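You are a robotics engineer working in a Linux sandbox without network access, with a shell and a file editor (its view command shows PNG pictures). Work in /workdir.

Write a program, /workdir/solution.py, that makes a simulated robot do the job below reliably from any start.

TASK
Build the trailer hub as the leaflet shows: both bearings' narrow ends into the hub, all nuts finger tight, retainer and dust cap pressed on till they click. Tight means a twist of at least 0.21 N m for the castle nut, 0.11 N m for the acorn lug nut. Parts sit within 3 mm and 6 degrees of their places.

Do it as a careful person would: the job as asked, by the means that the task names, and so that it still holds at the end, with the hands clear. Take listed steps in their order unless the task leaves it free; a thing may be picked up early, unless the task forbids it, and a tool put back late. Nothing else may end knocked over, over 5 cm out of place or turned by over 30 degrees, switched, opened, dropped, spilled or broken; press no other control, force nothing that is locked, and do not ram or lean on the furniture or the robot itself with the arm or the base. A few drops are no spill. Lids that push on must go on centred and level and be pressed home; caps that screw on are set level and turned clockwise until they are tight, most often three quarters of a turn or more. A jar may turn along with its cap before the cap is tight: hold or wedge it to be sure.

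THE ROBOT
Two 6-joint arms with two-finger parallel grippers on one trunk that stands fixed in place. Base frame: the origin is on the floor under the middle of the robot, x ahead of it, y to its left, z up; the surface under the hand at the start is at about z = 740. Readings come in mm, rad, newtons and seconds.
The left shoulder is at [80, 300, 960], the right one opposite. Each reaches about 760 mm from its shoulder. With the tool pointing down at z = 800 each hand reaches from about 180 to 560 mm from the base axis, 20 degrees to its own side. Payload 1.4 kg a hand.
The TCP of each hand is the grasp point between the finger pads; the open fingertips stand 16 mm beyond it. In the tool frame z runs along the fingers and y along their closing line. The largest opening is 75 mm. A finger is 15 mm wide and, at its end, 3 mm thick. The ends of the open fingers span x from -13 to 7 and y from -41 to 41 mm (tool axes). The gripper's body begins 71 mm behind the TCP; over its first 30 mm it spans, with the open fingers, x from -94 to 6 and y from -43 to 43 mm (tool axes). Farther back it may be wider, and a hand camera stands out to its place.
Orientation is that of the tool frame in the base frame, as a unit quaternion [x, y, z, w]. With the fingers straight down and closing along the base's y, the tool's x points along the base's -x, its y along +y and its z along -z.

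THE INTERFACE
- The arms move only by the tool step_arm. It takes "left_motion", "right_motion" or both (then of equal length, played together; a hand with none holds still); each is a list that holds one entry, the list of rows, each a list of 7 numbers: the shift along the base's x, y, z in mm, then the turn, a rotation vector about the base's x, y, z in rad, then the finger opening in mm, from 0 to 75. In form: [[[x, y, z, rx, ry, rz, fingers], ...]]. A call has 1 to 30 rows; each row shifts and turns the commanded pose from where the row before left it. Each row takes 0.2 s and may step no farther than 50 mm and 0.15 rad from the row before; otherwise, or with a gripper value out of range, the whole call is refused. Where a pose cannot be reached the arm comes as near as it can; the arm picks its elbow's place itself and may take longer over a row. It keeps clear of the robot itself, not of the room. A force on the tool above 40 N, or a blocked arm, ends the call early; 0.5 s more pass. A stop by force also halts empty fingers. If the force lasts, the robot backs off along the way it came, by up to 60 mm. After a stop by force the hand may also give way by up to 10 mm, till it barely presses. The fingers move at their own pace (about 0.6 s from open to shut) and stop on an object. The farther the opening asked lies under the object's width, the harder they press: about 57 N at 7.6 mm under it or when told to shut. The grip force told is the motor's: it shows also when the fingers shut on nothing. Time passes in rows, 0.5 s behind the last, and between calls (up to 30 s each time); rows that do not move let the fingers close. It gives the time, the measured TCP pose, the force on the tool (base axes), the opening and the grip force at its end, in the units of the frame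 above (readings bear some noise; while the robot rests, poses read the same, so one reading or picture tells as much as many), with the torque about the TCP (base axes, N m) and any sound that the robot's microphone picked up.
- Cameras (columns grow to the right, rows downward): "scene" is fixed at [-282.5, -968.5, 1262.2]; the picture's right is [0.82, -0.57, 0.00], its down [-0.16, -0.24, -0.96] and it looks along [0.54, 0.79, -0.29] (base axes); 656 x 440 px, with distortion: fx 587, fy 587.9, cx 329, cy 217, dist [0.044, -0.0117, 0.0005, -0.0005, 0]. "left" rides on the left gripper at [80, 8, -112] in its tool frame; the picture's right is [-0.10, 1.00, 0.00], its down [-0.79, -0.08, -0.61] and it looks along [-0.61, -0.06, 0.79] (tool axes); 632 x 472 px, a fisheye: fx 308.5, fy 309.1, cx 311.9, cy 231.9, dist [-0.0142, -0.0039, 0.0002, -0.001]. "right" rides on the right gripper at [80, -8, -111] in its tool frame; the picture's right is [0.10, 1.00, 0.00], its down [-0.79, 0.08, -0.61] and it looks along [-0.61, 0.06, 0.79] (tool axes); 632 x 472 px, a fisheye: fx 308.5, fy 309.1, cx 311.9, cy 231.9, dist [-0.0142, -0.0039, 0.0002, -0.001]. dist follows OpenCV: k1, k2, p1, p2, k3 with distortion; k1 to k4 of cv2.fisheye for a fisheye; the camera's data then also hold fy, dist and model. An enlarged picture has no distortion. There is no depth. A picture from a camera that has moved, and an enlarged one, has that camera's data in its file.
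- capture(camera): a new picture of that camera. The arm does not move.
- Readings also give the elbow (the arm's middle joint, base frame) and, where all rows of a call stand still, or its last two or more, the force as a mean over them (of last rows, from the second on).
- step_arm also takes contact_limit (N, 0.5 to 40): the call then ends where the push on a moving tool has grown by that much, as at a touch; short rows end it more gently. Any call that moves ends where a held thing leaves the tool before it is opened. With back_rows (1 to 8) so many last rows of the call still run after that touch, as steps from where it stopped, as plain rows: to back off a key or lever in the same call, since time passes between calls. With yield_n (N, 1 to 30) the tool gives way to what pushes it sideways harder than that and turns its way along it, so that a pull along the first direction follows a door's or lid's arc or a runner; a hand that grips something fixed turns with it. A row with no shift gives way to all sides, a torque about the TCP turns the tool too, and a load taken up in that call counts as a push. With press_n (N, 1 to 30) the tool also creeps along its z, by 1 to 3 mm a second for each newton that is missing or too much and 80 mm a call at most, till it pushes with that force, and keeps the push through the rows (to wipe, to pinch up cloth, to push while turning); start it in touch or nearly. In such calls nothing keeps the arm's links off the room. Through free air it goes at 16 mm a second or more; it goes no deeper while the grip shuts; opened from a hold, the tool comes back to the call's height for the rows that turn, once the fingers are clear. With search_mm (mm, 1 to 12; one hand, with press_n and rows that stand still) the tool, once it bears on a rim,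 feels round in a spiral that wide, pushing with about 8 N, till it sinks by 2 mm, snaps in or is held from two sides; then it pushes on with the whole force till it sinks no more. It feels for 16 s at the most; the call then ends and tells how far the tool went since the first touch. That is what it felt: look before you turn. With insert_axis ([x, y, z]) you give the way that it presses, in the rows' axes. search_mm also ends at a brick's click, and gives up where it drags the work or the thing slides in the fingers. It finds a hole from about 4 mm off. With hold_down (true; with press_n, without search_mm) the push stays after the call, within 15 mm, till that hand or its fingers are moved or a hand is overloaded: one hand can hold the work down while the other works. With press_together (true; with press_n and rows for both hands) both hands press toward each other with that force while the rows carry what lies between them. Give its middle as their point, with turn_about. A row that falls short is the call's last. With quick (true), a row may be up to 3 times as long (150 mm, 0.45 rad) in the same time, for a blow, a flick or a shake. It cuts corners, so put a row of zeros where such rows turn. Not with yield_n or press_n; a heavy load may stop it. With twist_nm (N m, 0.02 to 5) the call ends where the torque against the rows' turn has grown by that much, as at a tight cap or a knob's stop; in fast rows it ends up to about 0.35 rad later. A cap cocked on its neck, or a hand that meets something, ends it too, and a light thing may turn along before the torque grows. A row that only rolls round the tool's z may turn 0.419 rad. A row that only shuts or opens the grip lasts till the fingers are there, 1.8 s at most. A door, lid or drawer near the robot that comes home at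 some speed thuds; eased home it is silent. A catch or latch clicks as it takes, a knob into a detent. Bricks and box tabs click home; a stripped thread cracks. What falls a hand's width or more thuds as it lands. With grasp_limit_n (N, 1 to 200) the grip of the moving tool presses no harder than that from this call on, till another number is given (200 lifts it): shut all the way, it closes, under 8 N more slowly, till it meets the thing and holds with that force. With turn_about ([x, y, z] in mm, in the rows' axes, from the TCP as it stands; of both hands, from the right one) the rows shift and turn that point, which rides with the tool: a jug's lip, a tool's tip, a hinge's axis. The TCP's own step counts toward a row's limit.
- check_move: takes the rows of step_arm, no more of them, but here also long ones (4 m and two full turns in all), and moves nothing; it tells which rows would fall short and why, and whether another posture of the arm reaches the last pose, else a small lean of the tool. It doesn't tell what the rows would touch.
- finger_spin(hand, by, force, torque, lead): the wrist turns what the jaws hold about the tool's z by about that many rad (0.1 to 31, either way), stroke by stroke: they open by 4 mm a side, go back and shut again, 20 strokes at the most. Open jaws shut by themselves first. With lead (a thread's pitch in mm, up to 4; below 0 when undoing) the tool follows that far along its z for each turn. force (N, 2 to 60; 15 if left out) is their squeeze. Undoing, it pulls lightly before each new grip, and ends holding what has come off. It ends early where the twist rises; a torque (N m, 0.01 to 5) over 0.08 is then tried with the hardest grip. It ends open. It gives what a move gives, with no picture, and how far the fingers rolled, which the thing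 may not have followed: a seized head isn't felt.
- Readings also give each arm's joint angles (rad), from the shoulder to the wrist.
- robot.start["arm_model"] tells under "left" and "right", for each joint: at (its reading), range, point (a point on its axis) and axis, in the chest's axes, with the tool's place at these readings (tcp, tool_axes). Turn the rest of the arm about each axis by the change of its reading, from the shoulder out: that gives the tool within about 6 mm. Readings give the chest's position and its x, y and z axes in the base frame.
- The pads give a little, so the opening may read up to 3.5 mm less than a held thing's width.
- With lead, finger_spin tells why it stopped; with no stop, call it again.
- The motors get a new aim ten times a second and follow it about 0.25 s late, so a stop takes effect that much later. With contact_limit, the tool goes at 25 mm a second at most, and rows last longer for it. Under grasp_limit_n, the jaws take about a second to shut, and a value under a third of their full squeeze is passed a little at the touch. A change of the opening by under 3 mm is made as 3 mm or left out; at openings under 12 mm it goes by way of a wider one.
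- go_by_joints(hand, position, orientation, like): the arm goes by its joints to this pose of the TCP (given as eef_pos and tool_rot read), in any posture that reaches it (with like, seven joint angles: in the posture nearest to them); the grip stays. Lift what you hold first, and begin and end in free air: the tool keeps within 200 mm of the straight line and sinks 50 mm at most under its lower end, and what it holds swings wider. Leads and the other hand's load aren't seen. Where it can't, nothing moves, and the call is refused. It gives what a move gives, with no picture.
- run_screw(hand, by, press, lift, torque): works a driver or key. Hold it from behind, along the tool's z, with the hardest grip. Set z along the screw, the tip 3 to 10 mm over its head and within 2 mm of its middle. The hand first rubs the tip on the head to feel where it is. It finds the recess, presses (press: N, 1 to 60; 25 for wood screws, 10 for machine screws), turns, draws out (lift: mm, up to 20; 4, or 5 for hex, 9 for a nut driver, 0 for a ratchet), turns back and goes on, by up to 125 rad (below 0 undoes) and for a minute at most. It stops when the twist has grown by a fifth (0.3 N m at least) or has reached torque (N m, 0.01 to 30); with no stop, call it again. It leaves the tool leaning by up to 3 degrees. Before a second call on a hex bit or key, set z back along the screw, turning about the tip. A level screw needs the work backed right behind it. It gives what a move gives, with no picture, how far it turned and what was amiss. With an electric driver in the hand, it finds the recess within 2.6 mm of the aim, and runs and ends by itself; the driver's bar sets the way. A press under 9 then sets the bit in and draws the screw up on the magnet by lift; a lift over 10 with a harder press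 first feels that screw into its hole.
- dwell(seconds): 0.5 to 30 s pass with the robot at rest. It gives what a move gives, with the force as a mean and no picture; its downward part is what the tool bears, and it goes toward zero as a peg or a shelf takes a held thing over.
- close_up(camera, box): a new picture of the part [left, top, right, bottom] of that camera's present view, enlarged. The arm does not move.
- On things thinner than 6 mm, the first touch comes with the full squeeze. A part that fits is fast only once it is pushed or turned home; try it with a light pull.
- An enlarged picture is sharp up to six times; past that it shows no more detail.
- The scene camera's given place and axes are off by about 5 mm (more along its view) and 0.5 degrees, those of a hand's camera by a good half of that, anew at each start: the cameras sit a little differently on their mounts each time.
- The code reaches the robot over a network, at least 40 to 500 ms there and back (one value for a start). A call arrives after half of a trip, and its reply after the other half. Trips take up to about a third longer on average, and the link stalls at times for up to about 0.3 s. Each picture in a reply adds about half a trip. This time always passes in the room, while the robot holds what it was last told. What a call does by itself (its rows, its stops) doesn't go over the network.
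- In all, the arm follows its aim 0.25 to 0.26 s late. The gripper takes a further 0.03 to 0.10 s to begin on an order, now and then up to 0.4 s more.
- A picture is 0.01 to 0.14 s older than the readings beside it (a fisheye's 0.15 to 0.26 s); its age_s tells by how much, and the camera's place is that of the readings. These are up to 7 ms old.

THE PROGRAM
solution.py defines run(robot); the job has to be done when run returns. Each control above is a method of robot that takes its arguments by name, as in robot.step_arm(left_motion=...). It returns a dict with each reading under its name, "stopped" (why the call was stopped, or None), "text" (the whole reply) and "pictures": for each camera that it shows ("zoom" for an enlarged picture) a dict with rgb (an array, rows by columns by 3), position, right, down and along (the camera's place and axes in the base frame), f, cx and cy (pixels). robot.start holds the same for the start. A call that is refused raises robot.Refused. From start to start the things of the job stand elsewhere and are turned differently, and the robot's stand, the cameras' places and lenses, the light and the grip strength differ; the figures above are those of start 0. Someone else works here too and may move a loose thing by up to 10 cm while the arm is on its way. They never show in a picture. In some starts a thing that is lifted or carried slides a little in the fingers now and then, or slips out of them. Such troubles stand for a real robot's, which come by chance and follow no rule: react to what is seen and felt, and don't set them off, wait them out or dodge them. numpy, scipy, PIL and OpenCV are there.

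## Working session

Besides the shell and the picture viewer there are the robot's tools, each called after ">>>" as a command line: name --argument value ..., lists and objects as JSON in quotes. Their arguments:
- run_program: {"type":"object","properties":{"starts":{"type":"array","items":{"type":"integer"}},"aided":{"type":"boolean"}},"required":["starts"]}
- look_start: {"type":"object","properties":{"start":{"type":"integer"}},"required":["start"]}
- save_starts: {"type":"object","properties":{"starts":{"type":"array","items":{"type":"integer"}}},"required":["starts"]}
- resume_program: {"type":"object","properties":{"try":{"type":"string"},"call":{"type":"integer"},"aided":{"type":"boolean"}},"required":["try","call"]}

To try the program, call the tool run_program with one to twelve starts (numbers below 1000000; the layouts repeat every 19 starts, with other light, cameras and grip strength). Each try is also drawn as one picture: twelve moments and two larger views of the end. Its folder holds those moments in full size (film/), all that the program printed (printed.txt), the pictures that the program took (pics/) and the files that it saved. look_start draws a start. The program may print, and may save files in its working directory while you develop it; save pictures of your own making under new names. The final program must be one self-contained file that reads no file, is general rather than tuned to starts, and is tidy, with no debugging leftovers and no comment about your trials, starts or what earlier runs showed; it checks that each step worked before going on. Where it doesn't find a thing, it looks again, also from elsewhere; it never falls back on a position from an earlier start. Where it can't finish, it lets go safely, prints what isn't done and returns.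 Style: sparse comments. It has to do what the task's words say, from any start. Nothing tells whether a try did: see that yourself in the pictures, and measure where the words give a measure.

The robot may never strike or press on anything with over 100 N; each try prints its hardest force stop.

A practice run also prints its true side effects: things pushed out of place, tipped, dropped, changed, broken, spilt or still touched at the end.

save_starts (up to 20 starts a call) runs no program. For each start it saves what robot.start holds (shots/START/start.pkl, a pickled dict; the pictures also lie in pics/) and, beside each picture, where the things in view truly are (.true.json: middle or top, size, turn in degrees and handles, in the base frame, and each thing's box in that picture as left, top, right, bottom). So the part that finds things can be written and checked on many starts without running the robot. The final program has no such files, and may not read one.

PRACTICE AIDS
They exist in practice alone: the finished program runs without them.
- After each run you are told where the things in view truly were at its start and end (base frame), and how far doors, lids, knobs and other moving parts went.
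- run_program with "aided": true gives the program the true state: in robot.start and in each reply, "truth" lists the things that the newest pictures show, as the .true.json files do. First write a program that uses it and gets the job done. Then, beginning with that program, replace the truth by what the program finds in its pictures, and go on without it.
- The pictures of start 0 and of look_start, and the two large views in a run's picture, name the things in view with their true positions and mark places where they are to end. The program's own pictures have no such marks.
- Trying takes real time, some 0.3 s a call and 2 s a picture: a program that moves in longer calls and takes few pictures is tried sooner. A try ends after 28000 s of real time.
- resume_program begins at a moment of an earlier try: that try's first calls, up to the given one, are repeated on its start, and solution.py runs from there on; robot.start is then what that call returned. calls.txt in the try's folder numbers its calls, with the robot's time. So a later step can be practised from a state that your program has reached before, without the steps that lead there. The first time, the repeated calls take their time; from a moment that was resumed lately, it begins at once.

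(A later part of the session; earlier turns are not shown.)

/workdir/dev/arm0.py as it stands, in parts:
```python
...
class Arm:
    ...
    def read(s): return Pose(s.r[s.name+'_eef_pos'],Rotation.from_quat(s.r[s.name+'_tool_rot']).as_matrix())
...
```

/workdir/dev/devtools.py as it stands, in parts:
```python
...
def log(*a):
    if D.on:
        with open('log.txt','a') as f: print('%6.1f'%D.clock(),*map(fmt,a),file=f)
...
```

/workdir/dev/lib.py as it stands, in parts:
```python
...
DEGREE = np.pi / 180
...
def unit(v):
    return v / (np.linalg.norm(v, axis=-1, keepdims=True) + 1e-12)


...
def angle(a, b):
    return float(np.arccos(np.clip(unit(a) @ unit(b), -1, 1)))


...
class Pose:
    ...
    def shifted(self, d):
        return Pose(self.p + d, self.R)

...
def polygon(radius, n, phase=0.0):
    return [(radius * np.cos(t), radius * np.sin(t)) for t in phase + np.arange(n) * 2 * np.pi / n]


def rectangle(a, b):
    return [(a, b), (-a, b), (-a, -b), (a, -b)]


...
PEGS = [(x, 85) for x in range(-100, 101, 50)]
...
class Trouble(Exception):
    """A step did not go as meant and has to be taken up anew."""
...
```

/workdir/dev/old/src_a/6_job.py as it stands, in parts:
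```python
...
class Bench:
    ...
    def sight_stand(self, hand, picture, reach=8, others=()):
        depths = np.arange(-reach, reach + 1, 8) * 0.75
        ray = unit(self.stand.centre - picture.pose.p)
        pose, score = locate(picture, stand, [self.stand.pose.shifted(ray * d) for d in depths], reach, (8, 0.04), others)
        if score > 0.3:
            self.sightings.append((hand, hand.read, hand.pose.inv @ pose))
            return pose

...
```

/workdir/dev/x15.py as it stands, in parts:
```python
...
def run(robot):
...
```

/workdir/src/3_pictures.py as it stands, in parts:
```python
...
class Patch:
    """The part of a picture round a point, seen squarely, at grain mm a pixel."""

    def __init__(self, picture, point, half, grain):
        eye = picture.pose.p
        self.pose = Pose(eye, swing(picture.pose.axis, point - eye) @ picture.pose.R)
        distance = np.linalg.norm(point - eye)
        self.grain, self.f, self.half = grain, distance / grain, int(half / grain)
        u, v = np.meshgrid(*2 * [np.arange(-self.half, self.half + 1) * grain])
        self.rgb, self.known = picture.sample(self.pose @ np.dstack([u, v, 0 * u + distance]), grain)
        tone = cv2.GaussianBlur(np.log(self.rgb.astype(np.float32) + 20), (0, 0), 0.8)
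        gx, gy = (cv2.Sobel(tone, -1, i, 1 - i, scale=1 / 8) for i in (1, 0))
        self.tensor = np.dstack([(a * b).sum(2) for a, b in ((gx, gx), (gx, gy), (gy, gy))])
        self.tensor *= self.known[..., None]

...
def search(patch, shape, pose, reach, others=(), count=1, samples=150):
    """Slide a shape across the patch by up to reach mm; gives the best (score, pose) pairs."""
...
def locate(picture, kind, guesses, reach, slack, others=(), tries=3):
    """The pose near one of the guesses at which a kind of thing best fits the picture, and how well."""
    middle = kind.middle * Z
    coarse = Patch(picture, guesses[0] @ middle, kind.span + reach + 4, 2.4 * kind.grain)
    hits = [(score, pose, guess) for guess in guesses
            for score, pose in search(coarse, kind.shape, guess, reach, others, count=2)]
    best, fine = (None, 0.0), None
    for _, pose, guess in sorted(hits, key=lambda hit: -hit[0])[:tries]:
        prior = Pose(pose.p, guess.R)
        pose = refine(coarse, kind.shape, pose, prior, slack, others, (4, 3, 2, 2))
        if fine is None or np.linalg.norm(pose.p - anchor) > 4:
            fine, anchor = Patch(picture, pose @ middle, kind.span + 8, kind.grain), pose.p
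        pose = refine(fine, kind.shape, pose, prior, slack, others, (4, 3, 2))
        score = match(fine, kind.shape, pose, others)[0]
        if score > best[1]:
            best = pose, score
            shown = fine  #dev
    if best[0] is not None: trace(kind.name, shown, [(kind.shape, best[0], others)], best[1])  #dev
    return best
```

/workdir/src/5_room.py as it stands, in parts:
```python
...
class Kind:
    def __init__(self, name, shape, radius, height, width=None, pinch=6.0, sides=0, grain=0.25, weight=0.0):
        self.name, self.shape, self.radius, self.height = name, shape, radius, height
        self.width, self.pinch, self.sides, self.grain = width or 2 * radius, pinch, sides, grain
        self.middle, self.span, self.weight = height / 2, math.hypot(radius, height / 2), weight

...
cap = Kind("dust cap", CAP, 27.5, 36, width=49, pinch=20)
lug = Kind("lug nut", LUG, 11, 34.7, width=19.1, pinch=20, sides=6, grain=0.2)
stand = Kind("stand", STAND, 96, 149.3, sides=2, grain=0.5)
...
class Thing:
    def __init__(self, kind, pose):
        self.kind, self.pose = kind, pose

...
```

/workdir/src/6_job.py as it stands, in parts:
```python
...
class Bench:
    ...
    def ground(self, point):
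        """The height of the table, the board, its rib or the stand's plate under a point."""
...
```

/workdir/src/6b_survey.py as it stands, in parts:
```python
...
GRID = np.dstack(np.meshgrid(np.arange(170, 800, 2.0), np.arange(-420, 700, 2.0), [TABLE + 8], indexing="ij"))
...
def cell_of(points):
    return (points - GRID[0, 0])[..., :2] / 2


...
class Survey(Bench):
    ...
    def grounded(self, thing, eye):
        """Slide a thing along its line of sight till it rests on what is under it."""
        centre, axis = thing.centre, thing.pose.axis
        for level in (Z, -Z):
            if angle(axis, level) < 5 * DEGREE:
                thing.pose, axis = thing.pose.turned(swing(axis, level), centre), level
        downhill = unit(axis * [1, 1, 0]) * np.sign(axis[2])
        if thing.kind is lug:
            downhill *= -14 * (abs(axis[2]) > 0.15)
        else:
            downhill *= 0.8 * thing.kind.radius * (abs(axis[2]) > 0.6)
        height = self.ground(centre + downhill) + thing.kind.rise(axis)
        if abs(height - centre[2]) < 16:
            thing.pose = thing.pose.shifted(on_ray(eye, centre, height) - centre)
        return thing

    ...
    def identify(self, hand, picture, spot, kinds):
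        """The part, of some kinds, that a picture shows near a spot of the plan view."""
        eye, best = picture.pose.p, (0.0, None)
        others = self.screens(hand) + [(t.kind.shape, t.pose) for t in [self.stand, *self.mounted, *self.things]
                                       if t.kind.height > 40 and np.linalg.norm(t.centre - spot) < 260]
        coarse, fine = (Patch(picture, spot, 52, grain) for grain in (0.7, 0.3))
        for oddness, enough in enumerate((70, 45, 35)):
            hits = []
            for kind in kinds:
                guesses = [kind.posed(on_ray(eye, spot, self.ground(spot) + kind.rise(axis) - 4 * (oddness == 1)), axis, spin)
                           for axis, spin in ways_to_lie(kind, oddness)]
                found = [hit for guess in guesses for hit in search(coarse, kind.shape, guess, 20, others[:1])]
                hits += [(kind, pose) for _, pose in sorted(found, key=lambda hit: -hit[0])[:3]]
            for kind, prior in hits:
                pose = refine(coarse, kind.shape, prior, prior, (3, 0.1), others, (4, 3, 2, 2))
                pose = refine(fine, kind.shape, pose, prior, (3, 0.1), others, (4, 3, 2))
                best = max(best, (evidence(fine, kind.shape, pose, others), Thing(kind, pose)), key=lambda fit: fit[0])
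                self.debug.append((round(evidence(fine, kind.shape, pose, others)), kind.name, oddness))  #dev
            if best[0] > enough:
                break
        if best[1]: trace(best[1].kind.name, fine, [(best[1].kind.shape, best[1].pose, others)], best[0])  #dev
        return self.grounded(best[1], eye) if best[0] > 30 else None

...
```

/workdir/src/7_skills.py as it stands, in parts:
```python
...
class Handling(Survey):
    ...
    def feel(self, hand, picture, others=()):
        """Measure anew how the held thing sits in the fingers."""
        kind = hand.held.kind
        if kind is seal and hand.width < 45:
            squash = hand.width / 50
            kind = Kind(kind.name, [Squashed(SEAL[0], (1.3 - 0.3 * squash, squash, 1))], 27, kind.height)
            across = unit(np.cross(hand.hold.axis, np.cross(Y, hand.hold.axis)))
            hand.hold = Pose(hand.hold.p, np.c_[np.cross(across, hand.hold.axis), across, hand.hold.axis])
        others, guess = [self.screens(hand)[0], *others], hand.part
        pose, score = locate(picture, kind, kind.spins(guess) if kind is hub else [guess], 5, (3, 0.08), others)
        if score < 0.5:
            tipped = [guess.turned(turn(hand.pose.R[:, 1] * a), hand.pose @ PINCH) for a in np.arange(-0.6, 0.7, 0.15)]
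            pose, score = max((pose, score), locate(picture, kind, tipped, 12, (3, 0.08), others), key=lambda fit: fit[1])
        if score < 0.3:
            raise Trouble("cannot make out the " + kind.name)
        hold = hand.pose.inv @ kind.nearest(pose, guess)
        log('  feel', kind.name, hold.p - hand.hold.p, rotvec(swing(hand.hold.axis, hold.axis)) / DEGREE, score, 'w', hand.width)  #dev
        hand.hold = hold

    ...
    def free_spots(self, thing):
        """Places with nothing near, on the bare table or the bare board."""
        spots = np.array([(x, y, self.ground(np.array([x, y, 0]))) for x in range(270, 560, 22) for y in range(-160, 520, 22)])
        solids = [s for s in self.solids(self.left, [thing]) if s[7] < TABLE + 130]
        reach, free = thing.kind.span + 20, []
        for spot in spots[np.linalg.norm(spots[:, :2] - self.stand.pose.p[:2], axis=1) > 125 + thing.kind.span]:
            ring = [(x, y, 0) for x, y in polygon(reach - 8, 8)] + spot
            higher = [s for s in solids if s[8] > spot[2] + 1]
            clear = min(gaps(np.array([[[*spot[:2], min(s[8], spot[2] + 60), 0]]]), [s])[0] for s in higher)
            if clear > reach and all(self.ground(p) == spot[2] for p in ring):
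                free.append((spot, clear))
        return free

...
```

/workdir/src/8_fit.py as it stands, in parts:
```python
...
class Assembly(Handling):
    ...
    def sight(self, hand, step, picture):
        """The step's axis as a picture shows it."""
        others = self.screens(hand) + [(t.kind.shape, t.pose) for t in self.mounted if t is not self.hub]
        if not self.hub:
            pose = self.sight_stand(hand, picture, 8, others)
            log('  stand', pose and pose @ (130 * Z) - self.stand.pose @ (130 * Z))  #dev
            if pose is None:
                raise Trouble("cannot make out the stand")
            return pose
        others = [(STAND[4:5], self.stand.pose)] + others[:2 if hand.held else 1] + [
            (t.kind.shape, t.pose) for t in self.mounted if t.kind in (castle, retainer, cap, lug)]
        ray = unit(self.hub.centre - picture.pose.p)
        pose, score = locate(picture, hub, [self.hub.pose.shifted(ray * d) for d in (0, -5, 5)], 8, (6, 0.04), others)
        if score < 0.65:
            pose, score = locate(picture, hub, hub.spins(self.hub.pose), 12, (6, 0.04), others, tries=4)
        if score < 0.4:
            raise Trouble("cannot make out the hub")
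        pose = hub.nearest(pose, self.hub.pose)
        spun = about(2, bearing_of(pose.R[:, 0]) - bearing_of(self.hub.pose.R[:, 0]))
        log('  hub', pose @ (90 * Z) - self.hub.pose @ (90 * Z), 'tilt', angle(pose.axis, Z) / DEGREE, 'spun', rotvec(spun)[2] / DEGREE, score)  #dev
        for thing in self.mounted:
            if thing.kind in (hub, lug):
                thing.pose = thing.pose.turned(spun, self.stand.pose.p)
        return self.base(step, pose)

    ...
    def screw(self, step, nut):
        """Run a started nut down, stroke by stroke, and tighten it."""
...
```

```bash
cd /workdir && cat dev/devtools.py dev/aid.py dev/fake.py dev/x15.py dev/x16.py dev/t_id.py dev/t_lug.py build.py m.sh raw.sh; ls runs | tail -30
```

```text
import numpy as np, cv2, os, pickle, time
np.set_printoptions(precision=2, suppress=True, linewidth=220)
class D: n=0; on=True; clock=lambda: 0; sink=None; raw=0; keep=True
def fmt(a): return '%.2f'%a if isinstance(a,(float,np.floating)) else a
def log(*a):
    if D.on:
        with open('log.txt','a') as f: print('%6.1f'%D.clock(),*map(fmt,a),file=f)
def overlay(patch,items,label='',size=340):
    import lib
    scale=size/patch.rgb.shape[0]
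    im=cv2.resize(patch.rgb[:,:,::-1].copy(),(size,size),interpolation=cv2.INTER_CUBIC if scale>1 else cv2.INTER_AREA)
    im=(255*(im/255.)**0.75).astype(np.uint8)
    for it in items:
        shape,pose=it[:2]; others=it[2] if len(it)>2 else ()
        P,T=lib.outline_of(shape,pose,patch.pose.p,others)
        if not len(P): continue
        uv,n,_=patch.project(pose@P,T@pose.R.T)
        for (u,v),(a,b) in zip((uv+.5)*scale-.5,n):
            cv2.line(im,(int((u-b)*16),int((v+a)*16)),(int((u+b)*16),int((v-a)*16)),(0,0,255),1,cv2.LINE_AA,4)
    cv2.putText(im,label,(3,14),0,0.45,(0,255,255),1)
    return im
def trace(name,patch,items,score=0):
    if not D.on and D.sink is None: return
    D.n+=1
    im=overlay(patch,items,'%d %s %.2f t%.0f'%(D.n,name,score,D.clock()))
    if D.sink is not None: D.sink.append(im)
    else:
        os.makedirs('tr',exist_ok=True); cv2.imwrite('tr/%03d_%s.jpg'%(D.n,name.replace(' ','')),im)
def keep(obj):
    if D.on and D.keep:
        os.makedirs('raw',exist_ok=True); D.raw+=1; pickle.dump(obj,open('raw/%03d.pkl'%D.raw,'wb'))
def sheet(ims,cols,f='/tmp/m.png',size=None):
    if size: ims=[cv2.resize(i,(size,int(size*i.shape[0]/i.shape[1])),interpolation=cv2.INTER_AREA) for i in ims]
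    h=max(i.shape[0] for i in ims); w=max(i.shape[1] for i in ims)
    M=np.zeros(((len(ims)+cols-1)//cols*h,cols*w,3),np.uint8)
    for k,i in enumerate(ims): M[k//cols*h:k//cols*h+i.shape[0],k%cols*w:k%cols*w+i.shape[1]]=i
    cv2.imwrite(f,M)
def moved(h,before,aims):
    if D.on:
        with open('moves.pkl','ab') as f: pickle.dump(dict(side=h.side,t=h.reply['time_s'],before=before,aim0=h.aim,aims=np.array(aims),read=h.read,held=h.held and h.held.kind.name,adrift=h.adrift,force=h.force,torque=np.array(h.reply[h.name+'_ft_torque']),text=h.reply['text']),f)
def truth_of(hand):
    return getattr(hand,'truth',None) or []
def tell(hand,*names,above=0):
    T=[t for t in hand.reply.get('truth') or [] if any(n in t['name'] for n in names) and t['centre'][2]>above]
    if T: log('     truth',*['%s %s y%d t%d;'%(t['name'][-8:],t['centre'],t['yaw'],t['tilt']) for t in T])
def compare(hand,step,target):
    key={'inner bearing':'bearing','outer bearing':'bearing','hub':'wheel hub'}.get(step.kind.name,step.kind.name)
    c=hand.part@np.array([0,0,step.kind.middle]); T=[t for t in truth_of(hand) if key in t['name']]
    if not T: return
    t=min(T,key=lambda t:np.linalg.norm(np.array(t['centre'])-c)); H=[(t['centre'],t['yaw']) for t in truth_of(hand) if 'wheel hub' in t['name']]
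    log('     cmp',step.kind.name,'rel',c-target.p,'true',t['centre'],'tilt',t['tilt'],'hub',H,'toolx',hand.pose.R[:,0])
from lib import *
import lib
STANDS=[(445,97),(505,150),(400,250),(445,150),(500,300),(490,310),(480,275),(510,215),(455,285),(535,145),(430,280),(450,140),(500,210),(440,100),(435,150),(455,100),(500,150),(490,220),(440,260)]
import pickle,os,re
def layout(): return int(re.search(r'start(\d+)',os.getcwd()).group(1))%19
def kind_of(t):
    n=t['name']
    if 'bearing' in n: return outer if t['tilt']>120 else inner
    return {'hub grease seal':seal,'alloy wheel hub':hub,'spindle washer':washer,'castle nut':castle,'nut retainer':retainer,'hub dust cap':cap,'acorn lug nut':lug}.get(n)
def from_truth(B,T):
    for t in T:
        k=kind_of(t)
        if k is None: continue
        R=about(2,t['yaw']*DEGREE)
        B.things.append(Thing(k,Pose(np.array(t['centre'])-R@[0,0,k.middle],R)))
def tell(reply,*names):
    for t in reply.get('truth') or []:
        if any(n in t['name'] for n in names): log('   truth',t['name'],t['centre'],'yaw',t['yaw'],'tilt',t['tilt'],t['foot_top_z'])
def state(B):
    return dict(hands=[dict(offsets=h.offsets,mount=(h.mount.p,h.mount.R),given=(h.given.p,h.given.R),aim=h.aim,adrift=h.adrift,opening=h.opening,held=B.things.index(h.held) if h.held else None,hold=(h.hold.p,h.hold.R) if h.hold else None,lens=h.lens) for h in B.hands],
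      things=[(t.kind.name,t.pose.p,t.pose.R) for t in B.things],mounted=[(t.kind.name,t.pose.p,t.pose.R) for t in B.mounted],stand=(B.stand.pose.p,B.stand.pose.R),
      sightings=[(h.name,r,s.p,s.R,t.kind.name) for h,r,t,s in B.sightings],mat=B.mat,fixtures=B.fixtures,v=1,unknown=B.unknown,board=B.board and (B.board.pose.p,B.board.pose.R))
class Counter:
    def __init__(s,robot): s.r=robot; s.n=0; s.start=robot.start; s.Refused=robot.Refused
    def __getattr__(s,k):
        def f(**kw): s.n+=1; return getattr(s.r,k)(**kw)
        return f
def save(B,name):
    pickle.dump(state(B),open(name+'.state','wb')); log('SAVED',name,'after call',B.left.robot.n)
def restore(robot,f,cls):
    S=pickle.load(open(f,'rb')); K={k.name:k for k in vars(lib).values() if isinstance(k,Kind)}
    robot.start['pictures']=dict(left=S['hands'][0]['lens'],right=S['hands'][1]['lens'])
    B=cls(robot); B.unknown=S.get('unknown',[])
    B.things=[Thing(K[n],Pose(p,R)) for n,p,R in S['things']]; B.mounted=[Thing(K[n],Pose(p,R)) for n,p,R in S['mounted']]; B.stand=Thing(stand,Pose(*S['stand']))
    B.mat=S.get('mat'); B.fixtures=S['fixtures'] if S.get('v') else B.fixtures
    for h,s in zip(B.hands,S['hands']):
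        h.offsets,_,h.mount,h.aim,h.adrift,h.opening=s['offsets'],s.get('load',0),Pose(*s['mount']),s['aim'],s['adrift'] or s['held'] is None,s['opening']
        h.given=Pose(*s['given'])
        if not S.get('v'): h.mount=h.mount.shifted(X)
        h.held=None if s['held'] is None else B.things[s['held']]; h.hold=Pose(*s['hold']) if s['hold'] else None
    B.hub=next((t for t in B.mounted if t.kind is hub),None)
    B.board=Thing(board,Pose(*S['board'])) if S.get('board') else None
    B.sightings=[(getattr(B,n),r,B.board if k==['board'] else B.stand,Pose(p,R)) for n,r,p,R,*k in S['sightings']]
    return B
def find(B,kind): return [t for t in B.things if t.kind is kind][0]
def txt(h): return [l.replace('left_ft_','') for l in h.reply['text'].split('\n') if not re.match('time_s|left_[egj]|left_tool|left_mean|right_|chest|left joints|truth',l)]
def yaw(R): return math.atan2(R[1,0],R[0,0])
import pickle,numpy as np,sys
sys.path.insert(0,'/workdir/dev')
from lib import *
import aid,devtools
class Fake:
    class Refused(Exception): pass
    def __init__(s,n=2): s.start=pickle.load(open('/workdir/shots/%d/start.pkl'%n,'rb'))
def load(f,cls,left=None,right=None):
    B=aid.restore(Fake(),f,cls)
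    for h,q in zip(B.hands,(left,right)): h.read=h.aim if q is None else q
    return B
from aid import *
import devtools
def run(robot):
    robot=Counter(robot); B=restore(robot,'/workdir/runs/041_start2/lugs.state',Assembly); h=B.left
    for k,step in enumerate(STEPS[8:10]):
        far=sorted(range(5),key=lambda i:-np.linalg.norm((B.hub.pose@STUDS[i]-shoulder(1))[:2]))
        step.stud=far[k*4]
        direct=B.mountable(step)
        log('stud',step.stud,B.base(step).p,[(t.centre,len(direct(t))) for t in B.things])
        def worth(t):
            o=direct(t)
            return min(c for c,_ in o) if o else 9
        t=min(B.things,key=lambda t:worth(t)+np.linalg.norm(t.centre-B.stand.pose.p)/300)
        for _ in range(3):
            if direct(t): break
            B.restage(t,worth); tell(vars(h),'lug')
        B.take(h,t,direct); log('lean',lean_of(h.hold)); save(B,'lugheld%d'%k)
        B.bring_on(step); save(B,'lugon%d'%k)
        B.things.remove(t); B.screw(step,t); B.mounted.append(t); save(B,'lugtight%d'%k)
from aid import *
import devtools
def run(robot):
  try: go(robot)
  except Exception as e:
    import traceback; log(traceback.format_exc()); print('FAILED',e)
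def go(robot):
    robot=Counter(robot); B=Survey(robot)
    B.get_bearings(); save(B,'calibrated'); data=[]
    for name in ('right','left'):
        h=getattr(B,name)
        for point in LOOKOUTS[name]:
            pic=B.overlook(h,point)
            if not pic: log('no view',point); continue
            T=h.truth; view=dict(side=h.side,tool=(h.pose.p,h.pose.R),wide=devtools.D.raw,truth=T,zooms=[],point=point); data.append(view)
            rgb,known=plan_view(h,pic); uv=pic.project(GRID)
            for t in T:
                if kind_of(t) is None: continue
                c=np.array(t['centre']); i=np.unravel_index(np.linalg.norm(GRID-c,axis=-1).argmin(),known.shape)
                if known[i] and np.linalg.norm(GRID[i][:2]-point)<190:
                    h.look((GRID[i],130 if kind_of(t) is hub else 75)); view['zooms'].append((devtools.D.raw,GRID[i],t))
    pickle.dump(data,open('views.pkl','wb')); save(B,'surveyed')
from t_survey import *
devtools.D.sink=[]; ims=[]; KINDS=[k for k in dict.fromkeys(PARTS) if k is not hub]
for r in RUNS[int(sys.argv[1]):int(sys.argv[2])]:
    B,V=make(r); T={}
    for v in V:
        for t in v['truth']: T[tuple(t['centre'])]=t
    tb=[t for t in T.values() if 'board' in t['name']][0]; th=[t for t in T.values() if 'wheel hub' in t['name']][0]
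    a,b=np.array([tb['centre'],th['centre']])*[1,1,0],np.array([B.board.centre,B.things[0].centre])*[1,1,0]
    R=about(2,bearing_of(b[1]-b[0])-bearing_of(a[1]-a[0])); G=Pose(b.mean(0)-R@a.mean(0),R)
    for v in V:
        h=v['hand']; h.local=np.zeros(6); p=B.goto(v); B.take_fix(h,p); odd=B.oddities(h,p,np.zeros(GRID.shape[:2],bool))
        spots=[GRID[bl].mean(0) for bl in blobs(shrunk(grown(odd,9),9),40)]
        for k,pt,t in v['zooms']:
            if 'wheel' in t['name']: continue
            c=G@np.array(t['centre']); near=[s for s in spots if np.linalg.norm((s-c)[:2])<25]
            if not near: print(r[-7:],k,t['name'][-8:],c,'NO BLOB'); continue
            B.debug=[]; t0=time.process_time(); th=B.identify(h,h.look((pt,60)),near[0],KINDS); dt=time.process_time()-t0
            want=aid.kind_of(t); rival=max([d for d in B.debug if d[1]!=want.name]); own=max([d for d in B.debug if d[1]==want.name])
            bad=th is None or th.kind is not want or abs(angle(th.pose.axis,Z)/DEGREE-(t['tilt'] if want is not outer else 180-t['tilt']))>6
            if bad or own[0]-rival[0]<25 or own[0]<60 or len(sys.argv)>3:
                print(r[-7:],k,own,'rival',rival,'tilt',t['tilt'],th and (round(angle(th.pose.axis,Z)/DEGREE),th.centre-c),'%.1fs'%dt,'BAD' if bad else '',flush=True); ims.append(devtools.D.sink[-1])
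if ims: devtools.sheet(ims,7,'/tmp/m%s.png'%sys.argv[1],size=280)
from t_survey import *
import lib
devtools.D.on=False
if not os.path.exists('/tmp/L.pkl'):
  L=[]
  for r in RUNS:
    B,V=make(r); T={}
    for v in V:
        for t in v['truth']: T[tuple(t['centre'])]=t
    tb=[t for t in T.values() if 'board' in t['name']][0]; th=[t for t in T.values() if 'wheel hub' in t['name']][0]
    a,b=np.array([tb['centre'],th['centre']])*[1,1,0],np.array([B.board.centre,B.things[0].centre])*[1,1,0]
    R=about(2,bearing_of(b[1]-b[0])-bearing_of(a[1]-a[0])); G=Pose(b.mean(0)-R@a.mean(0),R)
    for v in V:
        h=v['hand']; h.local=np.zeros(6); p=B.goto(v); B.take_fix(h,p)
        for k,pt,t in v['zooms']:
            if 'lug' in t['name'] and not (k==42 and '12' in r[-3:]): L.append((r+'/raw/%03d.pkl'%k,h.eye.p,h.eye.R,G@np.array(t['centre']),t))
  pickle.dump(L,open('/tmp/L.pkl','wb'))
L=pickle.load(open('/tmp/L.pkl','rb')); base=lib.edginess
for scale in (1,.6,.4,.25):
    lib.edginess=lambda s,half=.03: base(s,half*scale); out=[]
    for f,p,R,c,t in L:
        pic=Picture(pickle.load(open(f,'rb'))['data'],Pose(p,R)); coarse,fine=(Patch(pic,c,52,g) for g in (.7,.3))
        found=sorted([hit for ax,sp in ways_to_lie(lug,0) for hit in search(coarse,LUG,lug.posed(c,ax,sp),20)],key=lambda h:-h[0])
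        fits=[]
        for _,pr in found[:8]:
            po=refine(fine,LUG,refine(coarse,LUG,pr,pr,(3,.1),(),(4,3,2,2)),pr,(3,.1),(),(4,3,2)); fits.append((evidence(fine,LUG,po,()),po))
        e,po=max(fits,key=lambda f:f[0]); rev=max([x for x,q in fits if q.axis@po.axis<0],default=-20)
        out.append((e,e-rev,[x for x,_ in fits].index(e),match(fine,LUG,po)[0],max(x for x,_ in fits[:3])-e))
    o=np.array(out); print(scale,len(o),'ev',np.percentile(o[:,0],[0,5,25,50]),'margin',np.percentile(o[:,1],[0,5,25,50]),'top3 loss',np.sort(o[:,4])[:4],'match',np.percentile(o[:,3],[0,5,50]),flush=True)
import sys,glob,re
src=''.join(open(f).read() for f in sorted(glob.glob('/workdir/src/*.py')))
open('/workdir/dev/lib.py','w').write(src)
if len(sys.argv)>1 and sys.argv[1]=='final':
    out=''.join(l for l in src.splitlines(True) if not l.rstrip().endswith('#dev'))
    open('/workdir/solution.py','w').write(out.rstrip()+'\n')
elif len(sys.argv)>1:
    import shutil,time,os
    d='/workdir/dev/snap/%d'%time.time(); os.makedirs(d,exist_ok=True); open(d+'/lib.py','w').write(src)
    open('/workdir/solution.py','w').write("import sys; sys.path[:0]=['%s','/workdir/dev']\nfrom lib import *\nfrom devtools import *\n"%d+open(sys.argv[1]).read())
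#!/bin/bash
# m.sh run cols size [first last]
python3 - "$@" <<'P'
import sys,glob,cv2; sys.path.insert(0,'/workdir/dev')
from devtools import sheet
r=glob.glob('/workdir/runs/'+sys.argv[1]+'*')[0]; fs=sorted(glob.glob(r+'/tr/*.jpg'))
if len(sys.argv)>5: fs=[f for f in fs if int(sys.argv[4])<=int(f.split('/')[-1][:3])<=int(sys.argv[5])]
elif len(sys.argv)>4: fs=[f for f in fs if any(k in f.split('/')[-1] for k in sys.argv[4].split(','))]
sheet([cv2.imread(f) for f in fs],int(sys.argv[2]),size=int(sys.argv[3]))
P
#!/bin/bash
# raw.sh run cols size n n n
python3 - "$@" <<'P'
import sys,glob,cv2,pickle,numpy as np; sys.path.insert(0,'/workdir/dev')
from devtools import sheet
r=glob.glob('/workdir/runs/'+sys.argv[1]+'*')[0]; fs=sorted(glob.glob(r+'/raw/*.pkl'))
if len(sys.argv)>4: fs=[fs[int(k)-(int(k)>0)] for k in sys.argv[4:]]
ims=[]
for f in fs:
    d=pickle.load(open(f,'rb')); im=(255*(d['data']['rgb'][:,:,::-1]/255.)**.75).astype(np.uint8).copy(); cv2.putText(im,'%s t%.0f'%(f[-7:-4],d['t']),(5,25),0,0.8,(0,255,255),2); ims.append(im)
sheet(ims,int(sys.argv[2]),size=int(sys.argv[3]))
P
038_start2
039_start0
040_start2
041_start2
042_start2
043_start4
043_start9
044_start0
044_start1
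044_start10
044_start11
044_start12
044_start13
044_start3
044_start5
044_start6
044_start7
044_start8
044_start9
045_start9
046_start0
046_start1
046_start10
046_start11
046_start12
046_start15
046_start3
046_start5
046_start6
046_start7
```

View /workdir/start0/pics/000_scene.png

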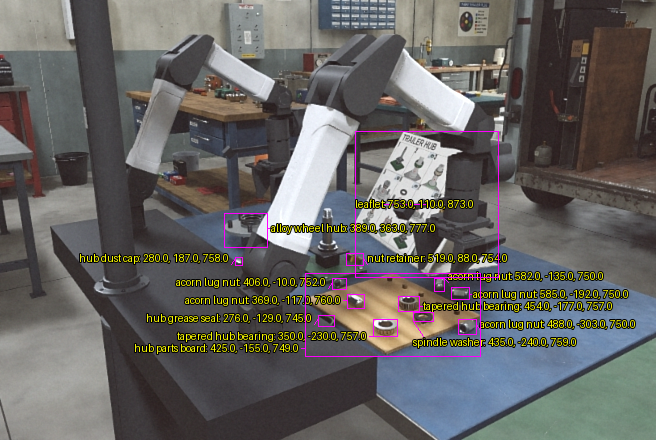

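```bash
cd /workdir && f=$(grep -l "def sight_stand" dev/snap/*/lib.py | tail -1); grep -n -A22 "def sight_stand" $f; cat dev/t_survey.py; cat runs/042_start2/log.txt | tail -30; cat dev/x14.py
```

```text
905:    def sight_stand(self, hand, picture, reach=8, others=(), guess=None):
906-        guess, depths = guess or self.stand.pose, np.arange(-reach, reach + 1, 8) * 0.75
907-        ray = unit(guess.p - picture.pose.p)
908-        guesses = [guess.shifted(ray * d).turned(about(2, a)) for d in depths for a in ((0, -0.07, 0.07) if reach > 20 else (0,))]
909-        pose, score = locate(picture, stand, guesses, reach, (8, 0.04), others)
910-        log('  stand seen', pose and pose.p - guess.p, score)  #dev
911-        if score > (0.45 if reach > 20 else 0.3):
912-            self.sightings.append((hand, hand.read, hand.pose.inv @ pose))
913-            return pose
914-
915-    def calibrate(self, hand):
916-        """Fit an arm's joint offsets to its sightings of the stand; the left arm's also fix the stand's place."""
917-        def place(x):
918-            return Pose(x[6:9], about(2, x[9])) if hand is self.left else self.stand.pose
919-
920-        def misfit(x):
921-            parts = [x[:6] / 0.03, [(x[8] - TABLE) / 0.5]]
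922-            for who, read, seen in self.sightings:
923-                if who is hand:
924-                    pose, blur = forward(hand.side, read + x[:6]) @ seen, np.linalg.norm(seen.p - hand.mount.p) / 200
925-                    parts += [(pose @ (90 * Z) - place(x) @ (90 * Z)) / blur, rotvec(pose.R @ place(x).R.T) / blur / 0.004]
926-            return np.concatenate(parts)
927-
import sys,os,time; sys.path.insert(0,'/workdir/dev')
from pv import *
os.chdir('/tmp'); open('log.txt','w')
class Off(Assembly):
    def overlook(s,hand,point,*a):
        c=[v for v in s.V if v['hand'] is hand]; v=min(c,key=lambda v:np.linalg.norm(np.array(v['point'])-point[:2]+s.random.normal(0,20,2)))
        return s.goto(v)
    def goto(s,v):
        h=v['hand']; h.read=v['read']; v['pic'].pose=h.eye; h.reply=dict(h.reply); h.reply[h.name+'_gripper_width']=75
        def look(*spots):
            if not spots: return v['pic']
            best=min(v['zooms'],key=lambda z:np.linalg.norm(z[1]-spots[0][0]),default=None)
            if best is None or np.linalg.norm((best[1]-spots[0][0])[:2])>60: s.nozoom+=1; return v['pic']
            return Picture(pickle.load(open(s.r+'/raw/%03d.pkl'%best[0],'rb'))['data'],h.eye)
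        h.look=look; return v['pic']
def make(r):
    B,V=bench(r,Off); B.V=V; B.r=r; B.nozoom=0
    views=[(v['hand'],v['read'],v['pic']) for v in V]
    B.find_board(views); B.chart(*B.mosaic(views)); return B,V
if __name__=='__main__':
  ims=[]
  for r in RUNS[int(sys.argv[1]):int(sys.argv[2])]:
    log('=====',r); B,V=make(r)
    for v in V:
        p=B.goto(v); odd=B.oddities(v['hand'],p,np.zeros(GRID.shape[:2],bool)); rgb,known=plan_view(v['hand'],p)
        im=(rgb*np.where(known,1,.45)[...,None]).astype(np.uint8); im[odd]=(255,0,0); im[shadow(B.unknown[:1],np.array([400,0,1e5]))&~shrunk(shadow(B.unknown[:1],np.array([400,0,1e5])),3)]=(255,255,0)
        ims.append(im[::-1,::-1,::-1].copy())
    ims.append(np.dstack([B.mat*200]*3).astype(np.uint8)[::-1,::-1])
  devtools.sheet(ims,4,size=490)
 700.5 stud 3 [456.54 224.65 739.86] [(array([306.92, 217.42, 750.  ]), 0), (array([482.82, -19.34, 750.  ]), 0), (array([228.85, 117.63, 750.  ]), 0), (array([535.25, 159.49, 750.  ]), 0), (array([ 423.01, -220.69,  750.  ]), 0)]
 700.5 restage lug nut [306.92 217.42 750.  ] [(np.float64(6.758666803059283), 'left'), (np.float64(7.235581164532582), 'right')] rests [np.float64(0.3), np.float64(0.4), np.float64(0.4), np.float64(0.4), np.float64(0.6), np.float64(0.6)]
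 700.5   travel right [ 340.96 -453.34 1173.83] attempts 0 n 30
from aid import *
import devtools
def lying(c,yaw): 
    a=np.array([math.cos(yaw*DEGREE),math.sin(yaw*DEGREE),0]); return Thing(lug,lug.posed(np.array(c,float),a,np.pi/6*0))
def run(robot):
    robot=Counter(robot); B=restore(robot,'/workdir/runs/037_start2/capabove.state',Assembly); h=B.left
    B.board=Thing(board,Pose([344,-54,740],about(2,-94*DEGREE))); B.hub.pose=Pose(B.stand.pose@(57.5*Z),about(2,yaw(B.hub.pose.R)))
    for t,z in zip(B.mounted,(57.4,67.8,57.5,117.7,132.2,135,138.3)):
        if t is not B.hub: t.pose=B.stand.pose@Pose(z*Z)
    log([t.kind.name for t in B.mounted],[(t.kind.name,t.centre) for t in B.things])
    h.hold=h.hold.shifted(X); step=STEPS[7]; t=h.held
    B.bring_on(step); B.let_go(h,30); B.things.remove(t); t.pose=B.stand.pose@Pose(128.5*Z); B.mounted.append(t)
    log('click',B.press_home(step,t)); B.view_of_work(h,step); tell(vars(h),'cap')
    B.things=[]
    for c in ([307,220,750],[484,-12,750],[235,117,750],[536,165,750],[432,-216,750]):
        c=np.array(c,float); hand=h if c[1]>-100 else B.right; B.make_way(hand); hand.opening=75
        B.travel(hand,next(g for g in (B.viewpoint(hand,c,d,s*DEGREE) for d in (260,300,340) for s in (35,20,45,10)) if B.usable(hand,g)))
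        gs=[lug.posed(c,about(2,a)@X,0) for a in np.arange(24)*np.pi/12]
        p,s=locate(hand.look((c,50)),lug,gs,20,(4,.1),B.screens(hand),tries=5); t=Thing(lug,p); log(t.centre,p.axis,s)
        t.pose=p.shifted((750-t.centre[2])*Z); B.things.append(t)
    save(B,'lugs')
```

```bash
cd /workdir && python3 - <<'P'
import re
def sub(f,a,b,n=1):
    s=open(f).read(); assert s.count(a)>=1,(f,a); open(f,'w').write(s.replace(a,b) if n==0 else s.replace(a,b,n))
sub('src/3_pictures.py','def __init__(self, picture, point, half, grain):','def __init__(self, picture, point, half, grain, gain=1.0):')
sub('src/3_pictures.py','self.tensor *= self.known[..., None]','self.tensor *= self.known[..., None] * np.float32(gain ** 2)')
sub('src/3_pictures.py','kind.span + reach + 4, 2.4 * kind.grain)','kind.span + reach + 4, 2.4 * kind.grain, kind.gain)')
sub('src/3_pictures.py','kind.span + 8, kind.grain), pose.p','kind.span + 8, kind.grain, kind.gain), pose.p')
sub('src/5_room.py','grain=0.25, weight=0.0):','grain=0.25, gain=1.0, weight=0.0):')
sub('src/5_room.py','self.width, self.pinch, self.sides, self.grain = width or 2 * radius, pinch, sides, grain','self.width, self.pinch, self.sides, self.grain, self.gain = width or 2 * radius, pinch, sides, grain, gain')
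sub('src/5_room.py','pinch=20, sides=6, grain=0.2)','pinch=20, sides=6, grain=0.2, gain=1.8)')
sub('src/6b_survey.py','''        coarse, fine = (Patch(picture, spot, 52, grain) for grain in (0.7, 0.3))
''','''        patches = {gain: [Patch(picture, spot, 52, grain, gain) for grain in (0.7, 0.3)] for gain in {k.gain for k in kinds}}
''')
sub('src/6b_survey.py','''search(coarse, kind.shape, guess, 20, others[:1])]
                hits += [(kind, pose) for _, pose in sorted(found, key=lambda hit: -hit[0])[:3]]
            for kind, prior in hits:
''','''search(patches[kind.gain][0], kind.shape, guess, 20, others[:1])]
                hits += [(kind, pose) for _, pose in sorted(found, key=lambda hit: -hit[0])[:7 if kind is lug else 3]]
            for kind, prior in hits:
                coarse, fine = patches[kind.gain]
''')
sub('src/6b_survey.py','''            if best[0] > enough:
                break
''','''            if best[0] > enough and (oddness or not self.uneven(best[1].centre, best[1].kind.span)):
                break
''')
sub('src/6b_survey.py','if angle(axis, level) < 5 * DEGREE:','if angle(axis, level) < (5 if self.uneven(centre, thing.kind.span) else 12) * DEGREE:')
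open('src/6_job.py','a').write('''    def uneven(self, point, radius):
        """Whether a thing at a point may lean on an edge, a peg or a screw."""
        bumps = [thing.pose @ [x, y, 0] for thing, places in ((self.board, PEGS), (self.stand, rectangle(49.3, 64.3))) if thing
                 for x, y in places]
        return (any(self.ground(point + [x, y, 0]) != self.ground(point) for x, y in polygon(radius + 5, 16))
                or any(np.linalg.norm((bump - point)[:2]) < radius + 9 for bump in bumps))

''')
sub('src/8_fit.py','''            pose = self.sight_stand(hand, picture, 8, others)
''','''            ray = unit(self.stand.centre - picture.pose.p)
            pose, score = locate(picture, stand, [self.stand.pose.shifted(ray * d) for d in (0, -6, 6)], 8, (8, 0.04), others)
''')
sub('src/8_fit.py','''            if pose is None:
                raise Trouble("cannot make out the stand")
''','''            if score < 0.3:
                raise Trouble("cannot make out the stand")
            self.sightings.append((hand, hand.read, self.stand, hand.pose.inv @ pose))
''')
sub('src/7_skills.py','''            if clear > reach and all(self.ground(p) == spot[2] for p in ring):''','''            on_mat = self.mat[tuple(cell_of(ring).round().astype(int).T)].all()
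            if clear > reach and on_mat and all(self.ground(p) == spot[2] for p in ring):''')
sub('dev/aid.py',"B.mat=S.get('mat');","B.mat=S.get('mat') if S.get('mat') is not None else GRID[...,0]>225;")
s=open('dev/x15.py').read().replace('def run(robot):\n','''def run(robot):
  try: go(robot)
  except Exception as e:
    import traceback; log(traceback.format_exc()); print('FAILED',e)
def go(robot):
''')
open('dev/x15.py','w').write(s)
P
python3 build.py dev/x15.py; cd dev; (timeout 500 python3 t_id.py 0 5 > /tmp/a.txt 2>&1 &) ; timeout 500 python3 t_id.py 5 11 > /tmp/b.txt 2>&1; sleep 5; cat /tmp/a.txt /tmp/b.txt
```

```text
_start0 30  bearing [ 450.78 -175.54  757.  ] NO BLOB
_start0 38  lug nut [403.33  -8.39 752.  ] NO BLOB
_start1 32 (54, 'lug nut', 1) rival (-34, 'retainer', 0) tilt 93 (88, array([-1.66, -0.46,  0.58])) 1.4s 
start11 26 (54, 'lug nut', 0) rival (-30, 'washer', 1) tilt 93 (93, array([-0.43, -0.22,  0.78])) 1.3s 
start11 29 (103, 'washer', 1) rival (53, 'retainer', 1) tilt 0 (20, array([-1.28, -0.74,  6.83])) 1.3s BAD
start11 35  lug nut [373.69  66.71 750.  ] NO BLOB
start12 27 (36, 'lug nut', 1) rival (3, 'castle nut', 2) tilt 93 (83, array([-1.84, -2.55,  1.94])) 1.8s BAD
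start12 34 (56, 'lug nut', 0) rival (-27, 'washer', 1) tilt 93 (94, array([0.48, 0.39, 1.11])) 1.2s 
start12 42  lug nut [548.52 199.   759.  ] NO BLOB
start15 26 e washer [ 447.42 -242.74  759.  ] NO BLOB
_start3 25 e washer [ 414.41 -190.23  759.  ] NO BLOB
_start5 48 (52, 'lug nut', 0) rival (-28, 'retainer', 1) tilt 93 (90, array([ 2.26, -0.54, -0.05])) 1.7s 
_start6 25 (28, 'lug nut', 0) rival (-11, 'castle nut', 2) tilt 93 None 2.0s BAD
_start6 32  bearing [416.95 -34.94 757.  ] NO BLOB
_start7 35  lug nut [538.3   87.41 750.  ] NO BLOB
_start9 42  lug nut [337.52 -89.28 750.  ] NO BLOB
```

>>> resume_program --try "041_start2" --call 407 --aided true

```text
start 2: the program ran to its end; ended at 1016 s after 137 calls; force stops 0; side effects: wj lug is still touched; picture: runs/047_start2/film.png
truly, at the start (base frame, mm): hub grease seal middle [244.0, 370.0, 745.0], turned -85.0 degrees; tapered hub bearing middle [337.0, -32.0, 757.0], turned -138.0 degrees; alloy wheel hub middle [392.0, 498.0, 777.0], turned 173.0 degrees; tapered hub bearing middle [266.0, -113.0, 757.0], turned -94.0 degrees; spindle washer middle [350.0, -130.0, 759.0], turned -94.0 degrees; castle nut middle [294.0, 305.0, 748.0], turned 57.0 degrees; nut retainer middle [568.0, -88.0, 747.0], turned 147.0 degrees; hub dust cap middle [252.0, 497.0, 758.0], turned 118.0 degrees; acorn lug nut middle [307.0, 225.0, 750.0], turned 170.0 degrees; acorn lug nut middle [437.0, -206.0, 750.0], turned 149.0 degrees; acorn lug nut middle [486.0, -3.0, 750.0], turned -9.0 degrees; acorn lug nut middle [235.0, 125.0, 750.0], turned -42.0 degrees; acorn lug nut middle [533.0, 172.0, 750.0], turned 120.0 degrees; hub parts board middle [347.0, -44.0, 749.0], turned -94.0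 degrees; leaflet middle [707.0, 279.0, 873.0], turned -93.0 degrees
truly, at the end (base frame, mm): alloy wheel hub middle [400.0, 250.0, 834.0], turned 110.0 degrees; hub dust cap middle [400.0, 250.0, 885.0], turned 68.0 degrees; acorn lug nut middle [455.0, 234.0, 866.0], turned -4.0 degrees; acorn lug nut middle [437.0, -206.0, 750.0], turned 149.0 degrees; acorn lug nut middle [235.0, 125.0, 750.0], turned -42.0 degrees; acorn lug nut middle [533.0, 172.0, 750.0], turned 120.0 degrees; leaflet middle [707.0, 279.0, 873.0], turned -93.0 degrees; hub parts board middle [347.0, -44.0, 749.0], turned -94.0 degrees
FAILED stopped in row 16 (left hand): the held thing left the tool; the commanded pose is now the measured one
```

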